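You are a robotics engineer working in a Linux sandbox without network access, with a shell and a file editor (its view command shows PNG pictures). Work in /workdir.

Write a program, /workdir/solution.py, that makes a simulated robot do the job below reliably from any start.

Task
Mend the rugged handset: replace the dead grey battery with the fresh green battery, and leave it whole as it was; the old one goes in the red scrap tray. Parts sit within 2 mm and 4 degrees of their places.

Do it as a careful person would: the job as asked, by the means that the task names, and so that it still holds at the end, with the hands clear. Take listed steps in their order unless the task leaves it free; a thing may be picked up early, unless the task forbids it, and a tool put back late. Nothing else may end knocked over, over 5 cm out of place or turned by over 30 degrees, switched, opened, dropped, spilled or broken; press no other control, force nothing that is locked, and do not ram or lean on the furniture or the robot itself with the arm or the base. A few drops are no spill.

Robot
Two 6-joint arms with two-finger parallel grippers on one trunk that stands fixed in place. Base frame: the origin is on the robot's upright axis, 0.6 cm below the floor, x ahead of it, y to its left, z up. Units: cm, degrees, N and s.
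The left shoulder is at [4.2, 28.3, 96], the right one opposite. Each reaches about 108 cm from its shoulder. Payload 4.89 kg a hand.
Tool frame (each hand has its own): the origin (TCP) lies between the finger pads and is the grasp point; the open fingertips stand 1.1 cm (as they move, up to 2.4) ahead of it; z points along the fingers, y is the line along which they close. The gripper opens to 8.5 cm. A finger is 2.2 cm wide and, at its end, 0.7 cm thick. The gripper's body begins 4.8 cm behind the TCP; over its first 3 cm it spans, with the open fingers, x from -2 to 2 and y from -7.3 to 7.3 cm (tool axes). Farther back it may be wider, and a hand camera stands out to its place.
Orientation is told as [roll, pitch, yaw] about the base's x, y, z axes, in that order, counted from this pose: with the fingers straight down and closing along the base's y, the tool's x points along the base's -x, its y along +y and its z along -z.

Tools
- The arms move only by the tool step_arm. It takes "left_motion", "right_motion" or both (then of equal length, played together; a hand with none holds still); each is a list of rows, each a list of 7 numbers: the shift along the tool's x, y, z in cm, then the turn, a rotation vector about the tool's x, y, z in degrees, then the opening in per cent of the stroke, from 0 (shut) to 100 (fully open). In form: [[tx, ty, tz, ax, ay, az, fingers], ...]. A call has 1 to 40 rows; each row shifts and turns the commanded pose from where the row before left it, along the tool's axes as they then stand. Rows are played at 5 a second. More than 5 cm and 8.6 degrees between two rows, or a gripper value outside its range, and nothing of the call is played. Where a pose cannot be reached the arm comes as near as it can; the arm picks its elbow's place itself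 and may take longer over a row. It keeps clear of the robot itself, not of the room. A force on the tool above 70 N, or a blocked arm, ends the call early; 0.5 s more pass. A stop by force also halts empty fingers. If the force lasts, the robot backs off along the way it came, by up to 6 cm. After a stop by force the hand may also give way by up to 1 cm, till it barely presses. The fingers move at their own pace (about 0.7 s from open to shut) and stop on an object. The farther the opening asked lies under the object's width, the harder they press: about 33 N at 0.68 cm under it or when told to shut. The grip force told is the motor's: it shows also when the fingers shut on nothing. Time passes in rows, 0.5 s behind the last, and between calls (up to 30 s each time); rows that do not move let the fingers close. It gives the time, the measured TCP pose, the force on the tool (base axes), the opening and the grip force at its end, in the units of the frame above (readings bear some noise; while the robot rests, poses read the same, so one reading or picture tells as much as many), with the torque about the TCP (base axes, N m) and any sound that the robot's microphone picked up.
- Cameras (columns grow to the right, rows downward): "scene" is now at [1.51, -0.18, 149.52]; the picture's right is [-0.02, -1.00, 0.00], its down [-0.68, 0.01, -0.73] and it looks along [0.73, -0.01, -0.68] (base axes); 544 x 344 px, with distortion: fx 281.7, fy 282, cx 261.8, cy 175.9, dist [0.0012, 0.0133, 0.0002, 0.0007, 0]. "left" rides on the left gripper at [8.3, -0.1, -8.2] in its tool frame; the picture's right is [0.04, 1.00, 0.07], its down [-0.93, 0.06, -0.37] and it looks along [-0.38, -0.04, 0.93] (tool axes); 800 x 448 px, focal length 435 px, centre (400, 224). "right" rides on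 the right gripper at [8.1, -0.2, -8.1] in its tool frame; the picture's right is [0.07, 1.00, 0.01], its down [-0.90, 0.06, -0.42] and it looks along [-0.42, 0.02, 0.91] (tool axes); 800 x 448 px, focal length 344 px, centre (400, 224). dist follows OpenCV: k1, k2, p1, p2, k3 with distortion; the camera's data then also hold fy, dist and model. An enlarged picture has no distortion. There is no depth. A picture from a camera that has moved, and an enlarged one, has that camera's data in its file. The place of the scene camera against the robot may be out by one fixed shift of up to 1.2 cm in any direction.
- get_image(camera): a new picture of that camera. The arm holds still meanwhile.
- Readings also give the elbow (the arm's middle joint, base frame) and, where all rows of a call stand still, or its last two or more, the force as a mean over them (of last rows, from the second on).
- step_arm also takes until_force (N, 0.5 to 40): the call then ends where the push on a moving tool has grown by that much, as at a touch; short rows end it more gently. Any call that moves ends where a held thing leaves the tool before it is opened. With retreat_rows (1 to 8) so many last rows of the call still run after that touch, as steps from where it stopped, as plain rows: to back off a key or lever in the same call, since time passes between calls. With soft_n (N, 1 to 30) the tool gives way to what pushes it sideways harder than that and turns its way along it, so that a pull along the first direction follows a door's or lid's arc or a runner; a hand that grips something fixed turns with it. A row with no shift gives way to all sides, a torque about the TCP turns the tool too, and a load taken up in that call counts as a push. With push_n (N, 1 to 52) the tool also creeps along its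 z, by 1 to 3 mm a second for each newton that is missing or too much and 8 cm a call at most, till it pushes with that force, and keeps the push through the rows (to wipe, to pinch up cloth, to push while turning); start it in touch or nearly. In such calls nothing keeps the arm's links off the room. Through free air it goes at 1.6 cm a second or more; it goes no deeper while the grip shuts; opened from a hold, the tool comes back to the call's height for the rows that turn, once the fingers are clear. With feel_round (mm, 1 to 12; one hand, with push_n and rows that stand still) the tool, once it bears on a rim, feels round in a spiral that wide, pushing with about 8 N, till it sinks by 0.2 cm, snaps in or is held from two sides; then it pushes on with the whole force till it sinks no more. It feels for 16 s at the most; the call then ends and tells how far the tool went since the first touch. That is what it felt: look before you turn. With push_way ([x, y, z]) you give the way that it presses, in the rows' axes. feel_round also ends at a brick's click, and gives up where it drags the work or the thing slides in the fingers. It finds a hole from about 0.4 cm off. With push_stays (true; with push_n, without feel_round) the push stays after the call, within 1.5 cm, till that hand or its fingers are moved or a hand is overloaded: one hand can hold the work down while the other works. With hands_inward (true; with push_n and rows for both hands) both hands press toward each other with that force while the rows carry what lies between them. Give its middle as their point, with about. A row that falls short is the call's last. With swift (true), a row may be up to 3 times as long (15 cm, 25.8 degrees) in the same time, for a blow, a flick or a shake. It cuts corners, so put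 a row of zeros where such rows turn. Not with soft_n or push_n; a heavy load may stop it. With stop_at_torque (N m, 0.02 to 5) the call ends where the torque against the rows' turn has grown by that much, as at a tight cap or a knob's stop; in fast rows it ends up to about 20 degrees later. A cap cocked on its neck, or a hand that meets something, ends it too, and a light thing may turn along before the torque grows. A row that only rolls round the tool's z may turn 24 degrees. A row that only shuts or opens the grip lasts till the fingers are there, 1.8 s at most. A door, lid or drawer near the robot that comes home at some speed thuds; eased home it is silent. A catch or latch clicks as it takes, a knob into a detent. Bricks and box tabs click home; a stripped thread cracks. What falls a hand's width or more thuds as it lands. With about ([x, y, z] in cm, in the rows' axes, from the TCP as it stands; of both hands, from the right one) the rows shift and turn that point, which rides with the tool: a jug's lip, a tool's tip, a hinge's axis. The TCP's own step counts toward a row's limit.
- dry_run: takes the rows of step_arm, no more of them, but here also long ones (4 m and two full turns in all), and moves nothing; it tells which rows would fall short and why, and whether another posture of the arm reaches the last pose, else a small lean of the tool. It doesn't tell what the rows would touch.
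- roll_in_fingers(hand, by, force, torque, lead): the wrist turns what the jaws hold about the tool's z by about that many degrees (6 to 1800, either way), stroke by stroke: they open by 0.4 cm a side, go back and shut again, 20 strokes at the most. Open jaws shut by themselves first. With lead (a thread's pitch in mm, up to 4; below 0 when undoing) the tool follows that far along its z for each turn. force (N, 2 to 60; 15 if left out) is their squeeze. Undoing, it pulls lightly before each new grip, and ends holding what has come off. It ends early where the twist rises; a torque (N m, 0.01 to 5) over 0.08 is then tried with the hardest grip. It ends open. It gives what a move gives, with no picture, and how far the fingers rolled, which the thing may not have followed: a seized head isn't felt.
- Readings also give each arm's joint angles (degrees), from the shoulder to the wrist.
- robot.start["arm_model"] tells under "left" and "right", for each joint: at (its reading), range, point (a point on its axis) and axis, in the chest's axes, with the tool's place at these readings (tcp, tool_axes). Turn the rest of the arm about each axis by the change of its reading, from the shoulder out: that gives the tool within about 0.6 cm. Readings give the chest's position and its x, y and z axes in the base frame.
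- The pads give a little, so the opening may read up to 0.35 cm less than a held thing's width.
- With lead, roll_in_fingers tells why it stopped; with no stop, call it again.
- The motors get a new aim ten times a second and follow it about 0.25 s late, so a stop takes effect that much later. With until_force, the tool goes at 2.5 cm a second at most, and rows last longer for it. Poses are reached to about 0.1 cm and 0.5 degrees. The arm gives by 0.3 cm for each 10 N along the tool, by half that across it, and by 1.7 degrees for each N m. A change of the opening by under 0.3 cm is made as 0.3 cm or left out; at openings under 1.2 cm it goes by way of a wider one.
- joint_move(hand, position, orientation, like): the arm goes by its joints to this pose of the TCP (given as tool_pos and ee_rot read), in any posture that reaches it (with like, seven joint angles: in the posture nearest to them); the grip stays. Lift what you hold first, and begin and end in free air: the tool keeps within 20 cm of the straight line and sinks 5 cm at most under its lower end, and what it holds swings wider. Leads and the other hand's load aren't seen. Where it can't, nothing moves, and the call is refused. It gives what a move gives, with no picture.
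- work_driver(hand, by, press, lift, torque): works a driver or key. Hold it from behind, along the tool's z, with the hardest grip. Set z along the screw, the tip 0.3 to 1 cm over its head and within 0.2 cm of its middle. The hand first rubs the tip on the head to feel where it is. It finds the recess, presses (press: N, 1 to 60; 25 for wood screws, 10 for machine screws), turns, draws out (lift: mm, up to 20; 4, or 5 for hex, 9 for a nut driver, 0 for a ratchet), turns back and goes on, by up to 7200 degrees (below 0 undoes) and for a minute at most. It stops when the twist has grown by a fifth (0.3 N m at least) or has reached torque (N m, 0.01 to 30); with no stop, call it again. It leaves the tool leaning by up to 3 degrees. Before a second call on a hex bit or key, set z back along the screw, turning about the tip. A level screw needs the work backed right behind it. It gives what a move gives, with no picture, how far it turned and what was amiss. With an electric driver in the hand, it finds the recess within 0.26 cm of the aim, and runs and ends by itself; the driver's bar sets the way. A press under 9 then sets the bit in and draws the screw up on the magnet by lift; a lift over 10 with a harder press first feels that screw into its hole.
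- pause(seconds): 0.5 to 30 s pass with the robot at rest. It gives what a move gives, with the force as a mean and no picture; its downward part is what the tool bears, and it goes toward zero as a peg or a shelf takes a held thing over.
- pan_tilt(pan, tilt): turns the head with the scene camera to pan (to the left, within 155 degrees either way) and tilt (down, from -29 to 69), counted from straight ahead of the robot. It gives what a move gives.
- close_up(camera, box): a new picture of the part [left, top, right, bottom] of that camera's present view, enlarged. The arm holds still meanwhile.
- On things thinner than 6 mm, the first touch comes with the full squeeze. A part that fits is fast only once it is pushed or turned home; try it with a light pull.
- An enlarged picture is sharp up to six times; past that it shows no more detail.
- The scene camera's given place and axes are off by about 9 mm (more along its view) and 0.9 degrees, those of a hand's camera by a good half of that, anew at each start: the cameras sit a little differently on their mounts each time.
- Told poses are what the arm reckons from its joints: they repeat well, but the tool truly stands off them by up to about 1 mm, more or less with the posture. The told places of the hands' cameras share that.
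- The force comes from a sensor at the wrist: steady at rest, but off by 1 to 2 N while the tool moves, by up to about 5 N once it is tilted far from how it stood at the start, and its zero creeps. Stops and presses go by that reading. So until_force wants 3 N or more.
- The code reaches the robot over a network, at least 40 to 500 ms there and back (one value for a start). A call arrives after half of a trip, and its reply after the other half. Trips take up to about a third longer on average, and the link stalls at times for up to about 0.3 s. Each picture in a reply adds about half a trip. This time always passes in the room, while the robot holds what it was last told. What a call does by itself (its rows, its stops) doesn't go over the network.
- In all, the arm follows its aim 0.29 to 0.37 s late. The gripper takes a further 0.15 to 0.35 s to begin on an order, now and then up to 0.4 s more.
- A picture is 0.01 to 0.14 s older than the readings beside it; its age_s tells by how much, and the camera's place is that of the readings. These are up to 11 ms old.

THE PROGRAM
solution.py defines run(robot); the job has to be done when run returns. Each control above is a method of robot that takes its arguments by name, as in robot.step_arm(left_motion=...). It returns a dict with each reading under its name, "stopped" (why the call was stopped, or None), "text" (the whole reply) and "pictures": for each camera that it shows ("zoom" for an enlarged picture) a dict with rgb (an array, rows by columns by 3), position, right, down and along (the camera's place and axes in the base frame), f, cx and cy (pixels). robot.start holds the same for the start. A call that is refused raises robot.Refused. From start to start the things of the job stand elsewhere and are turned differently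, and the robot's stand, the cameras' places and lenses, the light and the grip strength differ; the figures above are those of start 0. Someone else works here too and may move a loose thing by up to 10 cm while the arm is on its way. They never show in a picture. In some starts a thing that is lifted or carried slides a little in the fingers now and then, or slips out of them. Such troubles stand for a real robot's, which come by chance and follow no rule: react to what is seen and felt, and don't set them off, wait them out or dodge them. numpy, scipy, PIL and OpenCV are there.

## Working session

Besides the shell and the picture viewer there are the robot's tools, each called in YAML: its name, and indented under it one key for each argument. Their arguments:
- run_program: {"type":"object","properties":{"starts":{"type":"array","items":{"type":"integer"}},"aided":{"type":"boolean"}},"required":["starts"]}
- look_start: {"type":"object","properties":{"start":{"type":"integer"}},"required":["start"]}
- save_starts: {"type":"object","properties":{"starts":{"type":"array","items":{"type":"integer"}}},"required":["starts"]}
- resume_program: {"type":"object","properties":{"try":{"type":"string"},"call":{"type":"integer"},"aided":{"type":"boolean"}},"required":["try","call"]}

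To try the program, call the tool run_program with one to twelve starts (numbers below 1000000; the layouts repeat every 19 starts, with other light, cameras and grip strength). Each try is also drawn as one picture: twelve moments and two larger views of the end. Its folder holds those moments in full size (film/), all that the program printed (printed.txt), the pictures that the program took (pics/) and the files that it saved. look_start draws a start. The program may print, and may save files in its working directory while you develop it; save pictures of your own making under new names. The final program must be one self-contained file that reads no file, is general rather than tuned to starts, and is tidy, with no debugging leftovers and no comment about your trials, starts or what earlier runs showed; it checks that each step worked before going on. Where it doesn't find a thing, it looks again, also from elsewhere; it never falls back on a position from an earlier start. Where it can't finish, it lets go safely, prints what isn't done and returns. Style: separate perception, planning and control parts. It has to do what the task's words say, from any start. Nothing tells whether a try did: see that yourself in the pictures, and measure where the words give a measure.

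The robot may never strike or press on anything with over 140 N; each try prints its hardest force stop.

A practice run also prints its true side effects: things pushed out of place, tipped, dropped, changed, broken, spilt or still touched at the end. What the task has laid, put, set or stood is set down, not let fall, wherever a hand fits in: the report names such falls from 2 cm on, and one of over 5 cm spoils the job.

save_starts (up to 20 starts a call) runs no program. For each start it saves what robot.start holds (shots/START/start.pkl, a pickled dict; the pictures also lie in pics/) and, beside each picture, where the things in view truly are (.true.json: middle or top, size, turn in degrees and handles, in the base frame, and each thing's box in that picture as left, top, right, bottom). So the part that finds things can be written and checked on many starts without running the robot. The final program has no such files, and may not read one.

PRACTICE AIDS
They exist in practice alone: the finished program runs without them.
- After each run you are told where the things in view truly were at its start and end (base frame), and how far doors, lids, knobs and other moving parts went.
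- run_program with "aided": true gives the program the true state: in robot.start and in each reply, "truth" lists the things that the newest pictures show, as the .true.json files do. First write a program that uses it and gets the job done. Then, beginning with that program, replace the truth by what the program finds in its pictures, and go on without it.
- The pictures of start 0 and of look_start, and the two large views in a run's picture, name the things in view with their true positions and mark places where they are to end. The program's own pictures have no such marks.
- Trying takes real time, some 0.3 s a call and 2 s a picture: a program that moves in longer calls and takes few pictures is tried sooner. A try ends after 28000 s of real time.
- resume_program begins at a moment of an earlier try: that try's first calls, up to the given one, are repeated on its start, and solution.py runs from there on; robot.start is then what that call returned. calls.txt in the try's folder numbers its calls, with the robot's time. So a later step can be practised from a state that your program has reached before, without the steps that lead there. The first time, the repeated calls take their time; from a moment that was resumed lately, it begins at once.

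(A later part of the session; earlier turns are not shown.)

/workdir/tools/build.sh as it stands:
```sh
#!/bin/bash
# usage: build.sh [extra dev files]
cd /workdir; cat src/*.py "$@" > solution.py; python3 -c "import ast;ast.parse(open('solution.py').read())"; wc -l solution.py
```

```bash
cd /workdir && awk '/> fit_fresh/,/> refit_cover/' runs/012_start2/debug.txt | cut -c1-150 | head -330
```

```text
> fit_fresh_battery
> approach fresh battery
  < plan_grasp Grasp(<[0.   0.   1.83] h0.0 t180.0> w4.17 True) cpu 0.0
   #64 109.2 l 18  [45.44, 19.81, 84.73] [0.0, 0.1, 66.1] F [0.1, -0.1, 0.4] w 5.21 j7 78.1
> confirm fresh battery
   #65 get_image left
  fit <[44.91 18.35 74.91] h-116.2 t0.2> support 0.97 of 1
  < confirm True cpu 0.0
   #66 111.2 l 5  [44.92, 18.28, 79.19] [-0.2, -0.2, 63.9] F [0.3, 0.4, 0.3] w 5.21 j7 78.2
> confirm fresh battery
   #67 get_image left
  fit <[44.92 18.35 74.89] h-116.1 t0.3> support 0.98 of 1
  < confirm True cpu 0.0
  < approach Grasp(<[0.   0.   1.83] h0.0 t180.0> w4.17 True) cpu 0.2
> take fresh battery Grasp(<[0.   0.   1.83] h0.0 t180.0> w4.17 True)
   #68 112.8 l 3 feel [44.95, 18.39, 78.14] [0.3, 0.0, 63.9] F [0.6, 0.3, 0.1] w 5.21 j7 78.0
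   #69 116.3 l 15 feel [44.95, 18.38, 76.51] [0.0, 0.4, 63.9] F [0.5, 0.2, 1.1] w 5.21 j7 77.8 stopped in row 14 (left hand): the force on the tool ch
   #70 117.6 l 2  [44.95, 18.39, 76.72] [0.0, 0.5, 63.9] F [0.1, 0.7, 0.2] w 5.21 j7 77.7
   #71 119.9 l 2  [44.94, 18.39, 76.73] [0.0, 0.5, 63.9] F [0.2, 0.8, 0.3] w 4.2 j7 77.7
> insert <[41.87 -2.65 78.19] h-90.0 t0.0> 0.150
   #72 122.3 l 11  [42.6, 3.17, 81.75] [0.0, -0.3, 82.4] F [0.6, 0.2, -0.4] w 1.33 j7 114.7 stopped in row 8 (left hand): the held thing left the tool
          TRUE fresh green battery [43.9, 9.2, 75.7] -113.0 12
PRINT Setback: stopped in row 8 (left hand): the held thing left the tool; the commanded pose is now the measured one
> recover
   #73 124.3 l 6  [42.78, 4.58, 89.74] [-0.1, -0.1, 82.4] F [0.1, 0.5, -0.1] w 0.0 j7 113.2
> search fresh battery
   #74 126.5 l 2  [42.76, 4.58, 89.74] [-0.1, -0.2, 82.4] F [0.1, 0.5, -0.2] w 8.5 j7 113.2
   #75 128.6 l 6  [41.37, -0.19, 94.42] [0.0, -0.3, 70.1] F [0.2, 0.6, 0.0] w 8.5 j7 106.2
   #76 get_image left
  fit <[43.96  9.37 75.35] h-112.8 t10.9> support 0.87 of 4
> fit_fresh_battery
> approach fresh battery
  < plan_grasp Grasp(<[-0.    0.    1.83] h-0.0 t180.0> w4.17 True) cpu 0.0
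   #77 131.8 l 2  [41.37, -0.18, 94.43] [-0.1, -0.3, 70.1] F [0.4, 0.8, 0.1] w 5.25 j7 106.2
   #78 134.4 l 9  [44.54, 12.56, 86.28] [-3.8, 10.4, 67.2] F [0.8, -0.3, -1.1] w 5.25 j7 83.4
> confirm fresh battery
   #79 get_image left
  fit <[43.91  9.24 75.56] h-113.2 t11.6> support 0.93 of 1
  < confirm True cpu 0.0
   #80 136.6 l 6  [43.88, 10.1, 79.85] [-4.4, 10.6, 67.0] F [0.6, 0.0, -1.2] w 5.25 j7 86.6
> confirm fresh battery
   #81 get_image left
  fit <[43.91  9.23 75.59] h-113.2 t11.5> support 0.97 of 1
  < confirm True cpu 0.0
  < approach Grasp(<[-0.    0.    1.83] h-0.0 t180.0> w4.17 True) cpu 0.2
> take fresh battery Grasp(<[-0.    0.    1.83] h-0.0 t180.0> w4.17 True)
   #82 138.3 l 3 feel [43.94, 9.87, 78.75] [-4.4, 10.6, 66.5] F [0.8, -0.3, -1.2] w 5.25 j7 86.3
   #83 142.1 l 15 feel [43.99, 9.49, 76.87] [-4.2, 10.5, 67.0] F [0.3, -0.1, 3.8] w 5.28 j7 87.3
   #84 143.2 l 2  [43.86, 9.58, 77.17] [-4.9, 10.7, 66.4] F [0.8, -0.4, -1.4] w 5.25 j7 86.6
   #85 144.9 l 2  [43.86, 9.59, 77.18] [-4.9, 10.7, 66.4] F [0.9, -0.9, -1.6] w 4.17 j7 86.6
          TRUE fresh green battery [43.9, 9.2, 75.7] -114.0 12
> insert <[41.87 -2.65 78.19] h-90.0 t0.0> 0.150
   #86 147.4 l 8  [41.89, -2.71, 81.95] [0.1, 0.1, 90.1] F [0.3, 0.5, -0.5] w 4.17 j7 127.8
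          TRUE fresh green battery [41.9, -2.8, 80.4] -90.0 1
> lower <[41.87 -2.65 78.19] h-90.0 t0.0> 0.150
   #87 get_image left
  fit <[41.89 -2.72 80.28] h-90.2 t0.5> support 0.89 of 1
   #88 148.8 l 2 feel [41.86, -2.62, 81.33] [-0.4, 0.1, 90.6] F [0.3, 0.1, -0.1] w 4.17 j7 128.3
          TRUE fresh green battery [41.9, -2.7, 79.8] -89.0 0
   #89 get_image left
  fit <[41.89 -2.63 79.68] h-89.7 t0.2> support 0.92 of 1
   #90 150.7 l 4 feel [41.89, -2.61, 80.46] [-0.4, -0.4, 90.1] F [0.4, 0.3, 0.2] w 4.17 j7 128.0
          TRUE fresh green battery [41.9, -2.7, 78.9] -90.0 0
   #91 get_image left
  fit <[41.92 -2.64 78.83] h-90.2 t0.6> support 0.91 of 1
   #92 153.4 l 14 feel [41.9, -2.62, 80.03] [-0.3, 0.1, 90.1] F [0.4, 0.2, 0.1] w 4.17 j7 127.8 stopped in row 9 (left hand): the force on the tool ch
          TRUE fresh green battery [41.9, -2.7, 78.5] -90.0 0
   #93 get_image left
  fit <[41.89 -2.63 78.38] h-90.2 t0.3> support 0.91 of 1
  < lower False cpu 0.1
   #94 154.8 l 2  [41.87, -2.71, 81.59] [-0.4, 0.1, 90.1] F [0.1, -0.2, -0.4] w 4.17 j7 127.9
          TRUE fresh green battery [41.9, -2.8, 80.1] -90.0 0
> lower <[41.87 -2.65 78.19] h-90.0 t0.0> 0.150
   #95 get_image left
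  fit <[41.88 -2.71 79.93] h-90.0 t0.4> support 0.93 of 1
   #96 156.0 l 1 feel [41.85, -2.6, 81.31] [-0.9, 0.1, 90.6] F [0.1, 0.5, -0.4] w 4.17 j7 128.5
          TRUE fresh green battery [41.9, -2.6, 79.8] -89.0 1
   #97 get_image left
          TRUE fresh green battery [41.9, -2.7, 79.8] -89.0 1
  fit <[41.9  -2.6  79.62] h-89.6 t0.1> support 0.94 of 1
   #98 157.8 l 4 feel [41.85, -2.7, 80.52] [-0.9, 0.1, 90.1] F [0.4, 0.2, 0.1] w 4.17 j7 128.0
          TRUE fresh green battery [41.9, -2.7, 79.0] -90.0 0
   #99 get_image left
  fit <[41.88 -2.72 78.91] h-90.2 t0.2> support 0.91 of 1
   #100 160.8 l 15 feel [41.87, -2.69, 80.05] [-0.7, 0.0, 90.2] F [0.9, -0.4, 0.1] w 4.17 j7 128.0 stopped in row 10 (left hand): the force on the too
          TRUE fresh green battery [41.9, -2.7, 78.5] -90.0 0
   #101 get_image left
  fit <[41.89 -2.69 78.39] h-90.1 t0.2> support 0.91 of 1
  < lower False cpu 0.1
   #102 162.2 l 2  [41.85, -2.69, 81.64] [-0.7, 0.1, 90.2] F [0.3, 0.2, -0.6] w 4.17 j7 128.0
          TRUE fresh green battery [41.9, -2.7, 80.1] -90.0 0
> lower <[41.87 -2.77 78.19] h-90.0 t0.0> 0.150
   #103 get_image left
  fit <[41.86 -2.68 79.99] h-90.0 t0.1> support 0.94 of 1
   #104 163.4 l 1 feel [41.87, -2.8, 81.23] [-0.7, 0.1, 90.1] F [0.3, 0.5, -0.5] w 4.17 j7 128.1
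          TRUE fresh green battery [41.9, -2.8, 79.7] -90.0 0
   #105 get_image left
  fit <[41.89 -2.77 79.64] h-90.0 t0.8> support 0.85 of 1
   #106 165.2 l 4 feel [41.84, -2.69, 80.46] [-0.7, 0.5, 90.1] F [0.5, 0.0, -0.5] w 4.17 j7 127.9
          TRUE fresh green battery [41.9, -2.7, 78.9] -90.0 1
   #107 get_image left
  fit <[41.86 -2.69 78.83] h-90.1 t0.3> support 0.90 of 1
   #108 167.6 l 14 feel [41.85, -2.74, 80.05] [-0.7, 0.5, 90.2] F [0.2, 0.2, 0.9] w 4.17 j7 127.9 stopped in row 8 (left hand): the force on the tool 
          TRUE fresh green battery [41.9, -2.8, 78.5] -90.0 1
   #109 get_image left
  fit <[41.87 -2.76 78.42] h-90.1 t0.3> support 0.92 of 1
  < lower False cpu 0.1
   #110 169.1 l 2  [41.85, -2.75, 81.64] [-0.7, 0.5, 90.1] F [0.5, 0.3, -0.9] w 4.17 j7 127.9
          TRUE fresh green battery [41.9, -2.8, 80.1] -90.0 1
> lower <[41.87 -2.53 78.19] h-90.0 t0.0> 0.150
   #111 get_image left
  fit <[41.86 -2.75 80.  ] h-90.0 t0.6> support 0.93 of 1
   #112 170.3 l 1 feel [41.82, -2.54, 81.23] [-1.2, 0.0, 90.1] F [0.3, 0.2, -0.7] w 4.17 j7 128.1
          TRUE fresh green battery [41.8, -2.6, 79.7] -90.0 1
   #113 get_image left
  fit <[41.83 -2.54 79.56] h-90.0 t0.3> support 0.93 of 1
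   #114 172.2 l 4 feel [41.82, -2.55, 80.55] [-0.6, 0.0, 90.1] F [0.3, 0.0, -0.4] w 4.17 j7 127.9
          TRUE fresh green battery [41.8, -2.6, 79.0] -90.0 0
   #115 get_image left
          TRUE fresh green battery [41.8, -2.6, 79.1] -90.0 0
  fit <[41.83 -2.56 78.92] h-90.1 t0.2> support 0.92 of 1
   #116 174.8 l 15 feel [41.92, -2.54, 80.04] [-0.6, 0.0, 90.2] F [0.3, 0.0, 0.9] w 4.17 j7 127.9 stopped in row 9 (left hand): the force on the tool 
          TRUE fresh green battery [41.9, -2.6, 78.5] -90.0 0
   #117 get_image left
  fit <[41.94 -2.56 78.4 ] h-90.1 t0.2> support 0.91 of 1
  < lower False cpu 0.1
   #118 176.2 l 2  [41.91, -2.54, 81.66] [-0.6, 0.0, 90.1] F [0.4, 0.7, -0.5] w 4.17 j7 127.9
          TRUE fresh green battery [41.9, -2.6, 80.1] -90.0 0
> lower <[41.99 -2.65 78.19] h-90.0 t0.0> 0.150
   #119 get_image left
  fit <[41.92 -2.56 80.02] h-90.0 t0.2> support 0.94 of 1
   #120 177.4 l 1 feel [41.91, -2.63, 81.24] [-0.7, 0.0, 90.1] F [0.4, 0.3, -0.3] w 4.17 j7 128.0
          TRUE fresh green battery [41.9, -2.7, 79.7] -90.0 0
   #121 get_image left
  fit <[41.91 -2.65 79.58] h-90.0 t0.2> support 0.94 of 1
   #122 179.2 l 4 feel [42.0, -2.63, 80.54] [-1.2, 0.0, 90.6] F [0.2, 0.5, -0.7] w 4.17 j7 128.5
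          TRUE fresh green battery [42.0, -2.7, 79.0] -89.0 1
   #123 get_image left
  fit <[42.04 -2.61 78.91] h-89.6 t0.5> support 0.91 of 1
   #124 181.8 l 15 feel [41.96, -2.66, 80.06] [-1.2, 0.0, 90.6] F [0.1, -0.2, 0.3] w 4.17 j7 128.5 stopped in row 9 (left hand): the force on the tool
          TRUE fresh green battery [42.0, -2.7, 78.5] -89.0 1
   #125 get_image left
  fit <[41.99 -2.65 78.41] h-89.7 t0.5> support 0.90 of 1
  < lower False cpu 0.1
   #126 183.2 l 2  [42.04, -2.63, 81.67] [-0.8, 0.0, 90.2] F [0.5, 0.3, -0.9] w 4.17 j7 128.0
          TRUE fresh green battery [42.1, -2.7, 80.2] -90.0 0
> lower <[41.75 -2.65 78.19] h-90.0 t0.0> 0.150
   #127 get_image left
  fit <[42.06 -2.62 80.03] h-89.9 t0.1> support 0.94 of 1
   #128 184.7 l 2 feel [41.74, -2.66, 81.24] [-0.8, 0.0, 90.2] F [0.2, 0.3, -0.7] w 4.17 j7 128.2
          TRUE fresh green battery [41.8, -2.7, 79.7] -90.0 0
   #129 get_image left
  fit <[41.75 -2.67 79.63] h-89.9 t0.1> support 0.94 of 1
   #130 186.6 l 4 feel [41.74, -2.62, 80.48] [-0.8, 0.0, 90.2] F [0.1, 0.2, -0.5] w 4.17 j7 128.2
          TRUE fresh green battery [41.8, -2.7, 79.0] -90.0 0
   #131 get_image left
  fit <[41.75 -2.64 78.83] h-90.0 t0.2> support 0.91 of 1
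   #132 189.1 l 14 feel [41.77, -2.63, 80.05] [-0.8, 0.0, 90.2] F [0.4, 0.0, 0.7] w 4.17 j7 128.2 stopped in row 8 (left hand): the force on the tool 
          TRUE fresh green battery [41.8, -2.7, 78.5] -90.0 0
   #133 get_image left
  fit <[41.8  -2.64 78.4 ] h-90.0 t0.2> support 0.90 of 1
  < lower False cpu 0.1
   #134 190.5 l 2  [41.74, -2.64, 81.66] [-0.8, 0.0, 90.2] F [0.9, 0.3, -0.7] w 4.17 j7 128.2
          TRUE fresh green battery [41.8, -2.7, 80.1] -90.0 0
PRINT Setback: the fresh battery did not go into its seat
> recover
> lay_aside
  < plan_spot <[41.36 13.08 74.92] h-90.0 t0.0> cpu 0.1
   #135 193.3 l 9  [41.33, 13.06, 78.67] [-0.8, 0.0, 90.2] F [0.6, -0.2, -0.3] w 4.17 j7 112.6
          TRUE fresh green battery [41.3, 13.0, 77.2] -90.0 0
> lower <[41.36 13.08 74.92] h-90.0 t0.0> 0.400
   #136 get_image left
  fit <[41.36 13.08 77.04] h-90.0 t0.2> support 0.89 of 1
   #137 194.7 l 2 feel [41.34, 13.04, 78.01] [-0.8, 0.0, 90.2] F [0.4, 0.5, -0.2] w 4.17 j7 112.7
          TRUE fresh green battery [41.4, 13.0, 76.5] -90.0 0
   #138 get_image left
  fit <[41.36 13.04 76.33] h-90.0 t0.3> support 0.93 of 1
   #139 196.9 l 4 feel [41.37, 13.11, 77.22] [-0.8, 0.5, 90.3] F [0.4, 0.1, -0.1] w 4.17 j7 112.3
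          TRUE fresh green battery [41.4, 13.0, 75.7] -90.0 1
   #140 get_image left
  fit <[41.37 13.09 75.6 ] h-90.0 t0.4> support 0.91 of 1
   #141 199.7 l 14 feel [41.38, 13.1, 76.69] [-0.6, 0.4, 90.2] F [0.8, 0.5, 0.7] w 4.17 j7 112.3 stopped in row 9 (left hand): the force on the tool c
          TRUE fresh green battery [41.4, 13.0, 75.2] -90.0 1
   #142 get_image left
  fit <[41.41 13.09 75.05] h-90.0 t0.2> support 0.92 of 1
  < lower True cpu 0.1
> let_go
   #143 201.3 l 2  [41.38, 13.1, 76.69] [-0.6, 0.4, 90.2] F [0.3, 0.6, 0.5] w 5.14 j7 112.3
          TRUE fresh green battery [41.4, 13.0, 75.0] -90.0 0
   #144 203.3 l 6  [41.32, 14.6, 84.68] [-0.6, 0.4, 90.2] F [0.5, 0.1, -0.1] w 5.14 j7 110.5
> confirm fresh battery
   #145 get_image left
  fit <[41.38 13.08 74.86] h-90.1 t0.0> support 0.90 of 1
  < confirm True cpu 0.0
> fit_fresh_battery
> approach fresh battery
  < plan_grasp Grasp(<[0.   0.   1.83] h-0.0 t180.0> w4.17 True) cpu 0.0
   #146 205.2 l 4  [41.32, 14.59, 84.66] [-0.1, -0.1, 90.2] F [0.3, 0.5, -0.2] w 5.14 j7 110.7
> confirm fresh battery
   #147 get_image left
  fit <[41.39 13.1  74.88] h-90.1 t0.1> support 0.92 of 1
  < confirm True cpu 0.0
   #148 207.2 l 5  [41.37, 13.15, 79.27] [0.0, -0.1, 89.7] F [0.0, 0.5, 0.3] w 5.14 j7 111.9
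> confirm fresh battery
   #149 get_image left
  fit <[41.39 13.07 74.89] h-90.0 t0.2> support 0.94 of 1
  < confirm True cpu 0.0
  < approach Grasp(<[0.   0.   1.83] h-0.0 t180.0> w4.17 True) cpu 0.1
> take fresh battery Grasp(<[0.   0.   1.83] h-0.0 t180.0> w4.17 True)
   #150 208.8 l 3 feel [41.4, 13.05, 78.11] [0.0, -0.1, 89.7] F [0.6, 0.9, 0.7] w 5.14 j7 112.0
   #151 212.4 l 15 feel [41.41, 13.02, 76.49] [0.0, -0.1, 90.2] F [0.3, 0.3, 1.0] w 5.21 j7 112.5 stopped in row 15 (left hand): the force on the tool
   #152 213.6 l 2  [41.44, 13.03, 76.71] [0.0, -0.1, 90.2] F [0.5, 0.4, 0.2] w 5.14 j7 112.5
   #153 215.9 l 2  [41.43, 13.03, 76.71] [0.0, -0.1, 90.2] F [0.5, 0.3, 0.6] w 4.17 j7 112.5
> insert <[41.87 -2.65 78.19] h-90.0 t0.0> 0.150
   #154 218.6 l 9  [41.85, -2.63, 81.88] [0.3, 0.1, 90.2] F [0.1, 0.8, -0.5] w 4.17 j7 127.8
          TRUE fresh green battery [41.8, -2.7, 80.1] -90.0 0
> lower <[41.87 -2.65 78.19] h-90.0 t0.0> 0.150
   #155 get_image left
  fit <[41.88 -2.62 80.02] h-90.0 t0.5> support 0.95 of 1
   #156 219.8 l 1 feel [41.86, -2.63, 81.46] [-0.2, 0.0, 90.2] F [0.7, 0.4, -0.3] w 4.17 j7 128.0
          TRUE fresh green battery [41.8, -2.6, 79.7] -90.0 0
   #157 get_image left
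          TRUE fresh green battery [41.9, -2.6, 79.7] -90.0 0
  fit <[41.88 -2.6  79.6 ] h-90.0 t0.1> support 0.94 of 1
   #158 221.7 l 4 feel [41.84, -2.64, 80.72] [-0.2, 0.0, 90.2] F [0.5, 0.3, -0.1] w 4.17 j7 128.0
          TRUE fresh green battery [41.9, -2.6, 79.0] -90.0 0
   #159 get_image left
  fit <[41.86 -2.57 78.88] h-90.0 t0.2> support 0.96 of 1
   #160 224.6 l 14 feel [41.85, -2.7, 80.04] [-0.1, 0.1, 90.2] F [0.5, 0.3, 0.9] w 4.17 j7 128.0 stopped in row 11 (left hand): the force on the tool 
          TRUE fresh green battery [41.9, -2.7, 78.3] -90.0 0
   #161 get_image left
  fit <[41.87 -2.66 78.22] h-90.1 t0.1> support 0.94 of 1
  < lower True cpu 0.1
> let_go
   #162 226.5 l 2  [41.85, -2.69, 80.05] [-0.2, 0.6, 90.2] F [0.3, 0.2, 0.2] w 5.21 j7 127.8
   #163 228.5 l 6  [41.83, -1.1, 88.04] [-0.2, 0.6, 90.2] F [0.5, -0.3, -0.3] w 5.21 j7 126.5
> confirm fresh battery
   #164 get_image left
  fit <[41.85 -2.66 78.27] h-90.2 t0.8> support 1.00 of 1
  < confirm True cpu 0.0
> refit_cover
```

run_program:
  starts: [11,12,13,14,15,16,17,18]
  aided: true

```text
start 11: the program ran to its end; ended at 200 s after 117 calls; force stops 0; side effects: none; picture: runs/013_start11/film.png
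truly, at the start (base frame, cm): fresh green battery middle [76.3, 6.2, 75.4], turned 94.0 degrees; yellow battery cover middle [62.2, 6.0, 78.9], turned -131.0 degrees; cell tray top [49.6, -6.2, 75.3], turned -137.0 degrees; red scrap tray middle [49.6, -6.2, 76.2], turned -137.0 degrees; blue lead middle [77.2, 37.4, 75.1]; blue plug middle [85.4, 28.4, 75.6], turned -95.0 degrees; leaflet middle [88.1, -8.4, 89.0], turned -129.0 degrees; blue plug middle [87.5, 35.0, 75.6], turned 178.0 degrees
truly, at the end (base frame, cm): fresh green battery middle [63.1, 7.0, 78.8], turned -131.0 degrees; yellow battery cover middle [62.2, 6.0, 78.9], turned -131.0 degrees; dead grey battery middle [49.5, -6.2, 75.8], turned -137.0 degrees; cell tray top [49.6, -6.2, 75.3], turned -137.0 degrees
Done: the handset is whole with the fresh battery, and the dead one is in the tray.
calls 117 time 200.0

start 12: the program ran to its end; ended at 292 s after 156 calls; force stops 0; side effects: none; picture: runs/013_start12/film.png
truly, at the start (base frame, cm): fresh green battery middle [51.1, 16.2, 74.8], turned -17.0 degrees; yellow battery cover middle [65.2, 3.4, 78.1], turned -75.0 degrees; cell tray top [66.4, -17.8, 74.7], turned -81.0 degrees; blue plug middle [58.9, 34.8, 75.0], turned -30.0 degrees; blue plug middle [60.9, 41.9, 75.0], turned -88.0 degrees; blue lead middle [49.6, 33.6, 74.5]; white plug middle [61.8, 50.8, 74.8], turned -31.0 degrees; leaflet middle [86.9, 16.0, 87.2], turned -84.0 degrees; white lead middle [49.9, 47.8, 74.5]; red scrap tray middle [66.4, -17.8, 75.6], turned -81.0 degrees; white plug middle [55.6, 55.2, 74.8], turned -86.0 degrees
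truly, at the end (base frame, cm): fresh green battery middle [64.8, 4.5, 78.0], turned -75.0 degrees; yellow battery cover middle [65.2, 3.4, 78.1], turned -75.0 degrees; dead grey battery middle [66.4, -17.8, 75.2], turned -82.0 degrees; cell tray top [66.4, -17.8, 74.7], turned -81.0 degrees
Setback: stopped in row 8 (right hand): the held thing left the tool; the commanded pose is now the measured one
Setback: stopped in row 5 (right hand): the held thing left the tool; the commanded pose is now the measured one
Done: the handset is whole with the fresh battery, and the dead one is in the tray.
calls 156 time 292.1

start 13: the program ran to its end; ended at 182 s after 115 calls; force stops 0; side effects: none; picture: runs/013_start13/film.png
truly, at the start (base frame, cm): fresh green battery middle [64.5, -11.4, 74.2], turned 63.0 degrees; yellow battery cover middle [57.5, -3.9, 77.5], turned -100.0 degrees; cell tray top [50.7, -23.4, 74.1], turned -110.0 degrees; blue lead middle [61.8, 29.7, 73.9]; blue plug middle [70.9, 28.5, 74.3], turned -42.0 degrees; leaflet middle [80.9, -7.6, 87.0], turned -99.0 degrees; blue plug middle [75.5, 35.4, 74.3], turned -80.0 degrees; red scrap tray middle [50.7, -23.4, 74.9], turned -110.0 degrees; white plug middle [71.7, 41.5, 74.2], turned -100.0 degrees; white lead middle [61.3, 45.7, 73.9]; white plug middle [72.5, 46.3, 74.2], turned -100.0 degrees
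truly, at the end (base frame, cm): fresh green battery middle [57.7, -2.7, 77.3], turned -100.0 degrees; yellow battery cover middle [57.5, -3.9, 77.5], turned -100.0 degrees; dead grey battery middle [50.7, -23.4, 74.5], turned -110.0 degrees; cell tray top [50.7, -23.4, 74.1], turned -110.0 degrees
Done: the handset is whole with the fresh battery, and the dead one is in the tray.
calls 115 time 182.0

start 14: the program ran to its end; ended at 351 s after 174 calls; force stops 0; side effects: none; picture: runs/013_start14/film.png
truly, at the start (base frame, cm): fresh green battery middle [67.8, 11.6, 74.8], turned -93.0 degrees; yellow battery cover middle [61.7, -1.4, 78.2], turned -146.0 degrees; cell tray top [45.9, -11.1, 74.7], turned -139.0 degrees; leaflet middle [78.3, -23.1, 88.6], turned -150.0 degrees; red scrap tray middle [45.9, -11.1, 75.6], turned -139.0 degrees; blue lead middle [92.6, 28.0, 74.6]; blue plug middle [91.5, 12.7, 75.0], turned -175.0 degrees
truly, at the end (base frame, cm): fresh green battery middle [62.7, -0.7, 78.0], turned -146.0 degrees; yellow battery cover middle [61.7, -1.4, 78.2], turned -146.0 degrees; dead grey battery middle [45.9, -11.1, 75.2], turned -139.0 degrees; cell tray top [45.9, -11.1, 74.7], turned -139.0 degrees
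Setback: stopped in row 5 (left hand): the held thing left the tool; the commanded pose is now the measured one
Setback: stopped in row 7 (left hand): the held thing left the tool; the commanded pose is now the measured one
Done: the handset is whole with the fresh battery, and the dead one is in the tray.
calls 174 time 351.1

start 15: the program ran to its end; ended at 196 s after 120 calls; force stops 0; side effects: none; picture: runs/013_start15/film.png
truly, at the start (base frame, cm): fresh green battery middle [52.5, 6.0, 73.7], turned 70.0 degrees; yellow battery cover middle [45.0, -11.6, 77.3], turned -95.0 degrees; cell tray top [40.1, -29.3, 73.6], turned -101.0 degrees; leaflet middle [68.7, -17.1, 86.8], turned -90.0 degrees; red scrap tray middle [40.1, -29.3, 74.5], turned -101.0 degrees; blue plug middle [57.0, 24.4, 73.9], turned -142.0 degrees; blue lead middle [46.8, 26.0, 73.4]; blue plug middle [58.6, 31.0, 73.9], turned -64.0 degrees; white plug middle [49.4, 34.4, 73.7], turned -116.0 degrees
truly, at the end (base frame, cm): fresh green battery middle [45.1, -10.4, 77.2], turned -95.0 degrees; yellow battery cover middle [45.0, -11.6, 77.3], turned -95.0 degrees; dead grey battery middle [40.1, -29.3, 74.1], turned -102.0 degrees; cell tray top [40.1, -29.3, 73.6], turned -101.0 degrees
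Done: the handset is whole with the fresh battery, and the dead one is in the tray.
calls 120 time 196.1

start 16: the program ran to its end; ended at 220 s after 117 calls; force stops 0; side effects: none; picture: runs/013_start16/film.png
truly, at the start (base frame, cm): fresh green battery middle [48.8, 39.2, 73.5], turned -55.0 degrees; yellow battery cover middle [51.2, 19.2, 76.7], turned -79.0 degrees; cell tray top [54.4, -1.4, 73.4], turned -68.0 degrees; red scrap tray middle [54.4, -1.4, 74.3], turned -68.0 degrees; leaflet middle [74.0, 24.9, 87.1], turned -94.0 degrees; blue plug middle [52.2, 54.1, 73.7], turned -77.0 degrees; blue lead middle [41.6, 55.3, 73.2]; blue plug middle [55.2, 56.5, 73.7], turned -104.0 degrees; white plug middle [43.8, 63.7, 73.5], turned -107.0 degrees
truly, at the end (base frame, cm): fresh green battery middle [51.0, 20.3, 76.5], turned -79.0 degrees; yellow battery cover middle [51.2, 19.2, 76.7], turned -79.0 degrees; dead grey battery middle [54.3, -1.4, 73.9], turned -69.0 degrees; cell tray top [54.4, -1.4, 73.4], turned -68.0 degrees
Done: the handset is whole with the fresh battery, and the dead one is in the tray.
calls 117 time 219.8

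start 17: the program ran to its end; ended at 195 s after 115 calls; force stops 0; side effects: none; picture: runs/013_start17/film.png
truly, at the start (base frame, cm): fresh green battery middle [71.6, 19.7, 75.0], turned -171.0 degrees; yellow battery cover middle [57.3, -4.1, 78.6], turned -129.0 degrees; cell tray top [42.4, -17.8, 74.9], turned -117.0 degrees; blue lead middle [75.4, 28.3, 74.7]; leaflet middle [81.8, -14.0, 87.4], turned -130.0 degrees; blue plug middle [83.5, 25.4, 75.1], turned -152.0 degrees; white lead middle [86.4, 36.9, 74.7]; blue plug middle [84.9, 16.2, 75.1], turned -137.0 degrees; white plug middle [93.0, 31.5, 75.0], turned -84.0 degrees; red scrap tray middle [42.4, -17.8, 75.7], turned -117.0 degrees; white plug middle [97.6, 32.4, 75.0], turned -135.0 degrees
truly, at the end (base frame, cm): fresh green battery middle [58.1, -3.0, 78.5], turned -129.0 degrees; yellow battery cover middle [57.3, -4.1, 78.6], turned -129.0 degrees; dead grey battery middle [42.4, -17.8, 75.4], turned -117.0 degrees; cell tray top [42.4, -17.8, 74.9], turned -117.0 degrees
Done: the handset is whole with the fresh battery, and the dead one is in the tray.
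calls 115 time 194.5

start 18: the program ran to its end; ended at 218 s after 117 calls; force stops 0; side effects: none; picture: runs/013_start18/film.png
truly, at the start (base frame, cm): fresh green battery middle [59.0, 7.8, 74.5], turned 83.0 degrees; yellow battery cover middle [73.2, 9.8, 78.0], turned -93.0 degrees; cell tray top [70.4, -8.7, 74.4], turned -91.0 degrees; red scrap tray middle [70.4, -8.7, 75.2], turned -91.0 degrees
truly, at the end (base frame, cm): fresh green battery middle [73.3, 11.1, 77.9], turned -93.0 degrees; yellow battery cover middle [73.2, 9.8, 78.0], turned -93.0 degrees; dead grey battery middle [70.4, -8.7, 74.9], turned -90.0 degrees; cell tray top [70.4, -8.7, 74.4], turned -91.0 degrees
Done: the handset is whole with the fresh battery, and the dead one is in the tray.
calls 117 time 217.7
```

```bash
cd /workdir && cat > tools/brief.sh <<'E'
#!/bin/bash
# condensed log
grep -v -E "get_image|> confirm|< confirm True|< approach|< lower True" "$1/debug.txt" | sed -e 's/the force on the tool changed by as much.*/TOUCH/' -e 's/; the commanded pose.*//' -e 's/ cpu .*//' -e 's/ j7 [-0-9.]*//' | cut -c1-170
E
chmod +x tools/brief.sh; tools/build.sh; for s in 12 14; do tools/brief.sh runs/013_start$s | grep -E -B4 -A14 "Setback"; echo =========; done
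```

```text
1288 solution.py
> lay_in_tray
  < plan_tray_spot <[ 66.56 -17.79  75.15] h-81.2 t0.0>
   #52 98.9 r 11  [65.87, -9.46, 81.5] [-0.1, -0.2, 101.2] F [-0.3, 0.2, -0.6] w 1.9 stopped in row 8 (right hand): the held thing left the tool
          TRUE dead grey battery [62.7, -4.7, 76.4] -38.0 30
PRINT Setback: stopped in row 8 (right hand): the held thing left the tool
> recover
   #53 101.0 r 6  [65.59, -8.04, 89.49] [-0.1, -0.1, 101.2] F [-0.3, 0.1, -0.6] w 0.0
> search dead battery
   #54 103.0 r 2  [65.58, -8.03, 89.49] [-0.1, -0.1, 101.2] F [-0.2, 0.3, -0.6] w 8.53
   #55 105.1 r 6  [65.53, -13.06, 94.3] [0.2, -0.2, 84.7] F [0.0, 0.7, -0.5] w 8.53
  fit None support 0.23 of 8
   #57 111.9 r 21  [63.77, -6.47, 94.31] [-0.1, -0.3, -55.0] F [0.4, -0.7, -0.3] w 8.53
  fit None support 0.55 of 8
   #59 116.8 r 12  [52.08, -0.11, 94.3] [-0.1, -0.2, 14.8] F [0.5, 0.3, -0.4] w 8.53
  fit <[62.81 -4.73 76.29] h-34.8 t19.3> support 0.68 of 8
> scrap_dead_battery
> approach dead battery
  < plan_grasp Grasp(<[0.   0.   1.51] h90.0 t180.0> w6.00 False)
   #61 120.0 r 2  [52.09, -0.12, 94.3] [0.0, -0.2, 14.7] F [0.2, 0.3, -0.4] w 7.0
--
> lay_in_tray
  < plan_tray_spot <[ 66.56 -17.79  75.15] h-81.2 t0.0>
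   #73 148.5 r 11  [62.42, -7.81, 80.58] [-21.3, 24.9, 127.7] F [-0.3, 2.2, -1.1] w 0.0 stopped in row 5 (right hand): the held thing left the tool
          TRUE dead grey battery [62.1, -3.3, 76.7] -10.0 37
PRINT Setback: stopped in row 5 (right hand): the held thing left the tool
> recover
   #74 150.5 r 6  [57.33, -6.02, 86.66] [-21.2, 25.0, 127.7] F [-0.7, 2.1, -0.9] w 0.0
> search dead battery
   #75 152.8 r 2  [57.34, -6.02, 86.67] [-21.2, 25.0, 127.7] F [-0.8, 1.9, -1.1] w 8.53
   #76 156.0 r 11  [63.24, -11.62, 94.37] [-0.2, 0.0, 84.9] F [-0.2, 0.8, 0.0] w 8.53
  fit None support 0.25 of 8
   #78 162.8 r 21  [61.58, -5.0, 94.34] [0.0, 0.2, -55.3] F [-0.4, -0.2, -0.6] w 8.53
  fit None support 0.51 of 8
   #80 167.7 r 12  [51.96, -0.15, 94.38] [0.0, -0.2, 15.0] F [0.3, 0.1, -0.2] w 8.53
  fit <[62.22 -3.25 76.63] h-9.5 t32.1> support 0.75 of 8
> scrap_dead_battery
> approach dead battery
  < plan_grasp Grasp(<[0.   0.   1.87] h-0.0 t180.0> w4.00 True)
   #82 171.2 r 2  [51.97, -0.15, 94.37] [0.1, -0.1, 14.9] F [0.6, -0.1, -0.1] w 5.03
=========
          TRUE fresh green battery [67.7, 11.6, 74.8] -93.0 0
> insert <[62.74 -0.73 77.98] h-146.3 t0.0> 0.150
   #72 144.7 l 10  [65.75, 6.69, 81.53] [-0.2, -0.2, 66.0] F [0.2, 0.1, -0.2] w 0.8 stopped in row 5 (left hand): the held thing left the tool
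          TRUE fresh green battery [67.4, 10.7, 74.8] -98.0 0
PRINT Setback: stopped in row 5 (left hand): the held thing left the tool
> recover
   #73 147.0 l 6  [66.38, 8.06, 89.53] [-0.2, -0.1, 66.0] F [-0.2, 0.0, -0.3] w 0.0
> search fresh battery
   #74 149.4 l 2  [66.38, 8.05, 89.53] [-0.2, -0.1, 66.0] F [-0.2, 0.0, -0.2] w 8.52
   #75 152.5 l 10  [62.2, 5.87, 94.36] [0.0, -0.1, 13.9] F [-0.2, 0.6, -0.1] w 8.52
  fit <[67.54 10.73 74.67] h-98.2 t1.6> support 0.79 of 8
> fit_fresh_battery
> approach fresh battery
  < plan_grasp Grasp(<[0.   0.   1.87] h0.0 t180.0> w3.99 True)
   #77 156.3 l 2  [62.2, 5.88, 94.35] [0.0, -0.1, 13.9] F [-0.4, 0.8, 0.2] w 5.03
   #78 159.9 l 12  [67.72, 12.13, 85.68] [0.3, 0.2, 81.6] F [-0.3, -0.2, 0.5] w 5.03
  fit <[67.42 10.87 74.41] h-98.3 t2.4> support 0.85 of 1
   #80 162.8 l 6  [67.48, 10.94, 78.79] [-0.2, 0.1, 81.5] F [0.0, 0.2, 0.2] w 5.03
  fit <[67.45 10.75 74.75] h-98.4 t0.6> support 0.83 of 1
--
   #85 172.8 l 2  [67.45, 10.73, 76.66] [-0.1, 0.1, 81.5] F [-0.2, -0.5, 0.1] w 4.0
> insert <[62.74 -0.73 77.98] h-146.3 t0.0> 0.150
   #86 175.2 l 9  [63.94, 2.08, 81.64] [0.1, -0.2, 45.3] F [0.1, 0.3, -0.3] w 0.0 stopped in row 7 (left hand): the held thing left the tool
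          TRUE fresh green battery [63.6, 6.2, 75.6] -146.0 25
PRINT Setback: stopped in row 7 (left hand): the held thing left the tool
> recover
   #87 177.5 l 6  [64.96, 3.09, 89.63] [0.0, 0.0, 45.3] F [-0.7, 0.0, -0.3] w 0.0
> search fresh battery
   #88 180.1 l 2  [64.96, 3.09, 89.61] [0.0, 0.0, 45.3] F [-0.6, 0.0, -0.3] w 8.52
   #89 182.7 l 7  [60.44, 1.23, 94.47] [0.1, -0.1, 13.6] F [0.0, 0.3, -0.5] w 8.52
  fit None support 0.55 of 8
   #91 189.9 l 21  [66.06, 4.94, 94.45] [-0.1, -0.2, -126.0] F [-0.6, -0.1, 0.1] w 8.52
  fit <[63.08  5.98 74.06] h-146.4 t30.5> support 0.70 of 8
> fit_fresh_battery
> approach fresh battery
  < plan_grasp Grasp(<[ 0.22 -0.    2.31] h90.0 t152.0> w5.99 False)
   #93 193.8 l 2  [66.06, 4.94, 94.46] [-0.1, -0.1, -126.5] F [-1.0, -0.2, -0.1] w 7.04
   #94 202.2 l 35  [62.4, 8.08, 84.44] [3.0, 2.3, 124.1] F [0.2, 0.3, 0.5] w 7.04
  fit None support 0.52 of 3
=========
```

run_program:
  starts: [101,102,103]

```text
start 101: the program ran to its end; ended at 303 s after 163 calls; force stops 0; side effects: none; picture: runs/014_start101/film.png
truly, at the start (base frame, cm): fresh green battery middle [67.9, 17.8, 73.6], turned 15.0 degrees; yellow battery cover middle [64.2, 1.5, 77.0], turned -84.0 degrees; cell tray top [66.1, -17.3, 73.5], turned -70.0 degrees; blue plug middle [64.2, 37.7, 73.8], turned -148.0 degrees; blue plug middle [68.7, 40.5, 73.8], turned -101.0 degrees; red scrap tray middle [66.1, -17.3, 74.4], turned -70.0 degrees; leaflet middle [86.5, 9.1, 85.5], turned -75.0 degrees; blue lead middle [55.9, 40.3, 73.5]; white plug middle [63.1, 47.0, 73.6], turned -99.0 degrees; white lead middle [51.5, 45.2, 73.4]; white plug middle [57.9, 53.4, 73.6], turned -57.0 degrees
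truly, at the end (base frame, cm): fresh green battery middle [64.1, 2.7, 76.9], turned -84.0 degrees; yellow battery cover middle [64.2, 1.5, 77.0], turned -84.0 degrees; dead grey battery middle [66.1, -17.3, 74.0], turned -70.0 degrees; cell tray top [66.1, -17.3, 73.5], turned -70.0 degrees
Setback: stopped in row 5 (left hand): the held thing left the tool; the commanded pose is now the measured one
Setback: stopped in row 36 (left hand): the held thing left the tool; the commanded pose is now the measured one
Done: the handset is whole with the fresh battery, and the dead one is in the tray.

start 102: the program ran to its end; ended at 256 s after 134 calls; force stops 0; side effects: none; picture: runs/014_start102/film.png
truly, at the start (base frame, cm): fresh green battery middle [36.0, -17.4, 75.2], turned 87.0 degrees; yellow battery cover middle [44.5, -7.2, 78.5], turned -89.0 degrees; cell tray top [40.8, -26.6, 75.1], turned -79.0 degrees; leaflet middle [68.5, -4.3, 87.5], turned -77.0 degrees; blue plug middle [54.3, 26.9, 75.4], turned -123.0 degrees; blue plug middle [54.5, 31.5, 75.4], turned -106.0 degrees; blue lead middle [42.5, 31.8, 74.9]; red scrap tray middle [40.8, -26.6, 76.0], turned -79.0 degrees; white plug middle [49.7, 40.2, 75.2], turned -89.0 degrees
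truly, at the end (base frame, cm): fresh green battery middle [44.5, -6.0, 78.4], turned -89.0 degrees; yellow battery cover middle [44.5, -7.2, 78.5], turned -89.0 degrees; dead grey battery middle [41.0, -26.7, 75.6], turned -169.0 degrees; cell tray top [40.8, -26.7, 75.1], turned -79.0 degrees; white lead middle [38.7, 42.3, 74.9]
Setback: stopped in row 10 (left hand): the held thing left the tool; the commanded pose is now the measured one
Done: the handset is whole with the fresh battery, and the dead one is in the tray.

start 103: the program ran to its end; ended at 264 s after 133 calls; force stops 0; side effects: none; picture: runs/014_start103/film.png
truly, at the start (base frame, cm): fresh green battery middle [33.1, 14.3, 75.3], turned -74.0 degrees; yellow battery cover middle [49.3, 7.4, 78.6], turned -80.0 degrees; cell tray top [49.9, -14.4, 75.2], turned -91.0 degrees; leaflet middle [71.0, 7.5, 87.2], turned -97.0 degrees; blue plug middle [54.1, 44.2, 75.5], turned -51.0 degrees; red scrap tray middle [49.9, -14.4, 76.1], turned -91.0 degrees; blue plug middle [46.6, 48.6, 75.5], turned -133.0 degrees; blue lead middle [40.4, 41.9, 75.0]; white plug middle [45.3, 57.6, 75.3], turned -85.0 degrees
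truly, at the end (base frame, cm): fresh green battery middle [49.2, 8.6, 78.5], turned -80.0 degrees; yellow battery cover middle [49.3, 7.4, 78.6], turned -80.0 degrees; dead grey battery middle [49.2, -13.7, 75.7], turned -93.0 degrees; cell tray top [49.9, -14.4, 75.2], turned -91.0 degrees; white lead middle [34.6, 52.9, 75.0]; blue lead middle [40.4, 41.9, 75.0]
Setback: stopped in row 10 (right hand): the held thing left the tool; the commanded pose is now the measured one
Setback: stopped in row 7 (right hand): the held thing left the tool; the commanded pose is now the measured one
Done: the handset is whole with the fresh battery, and the dead one is in the tray.
```

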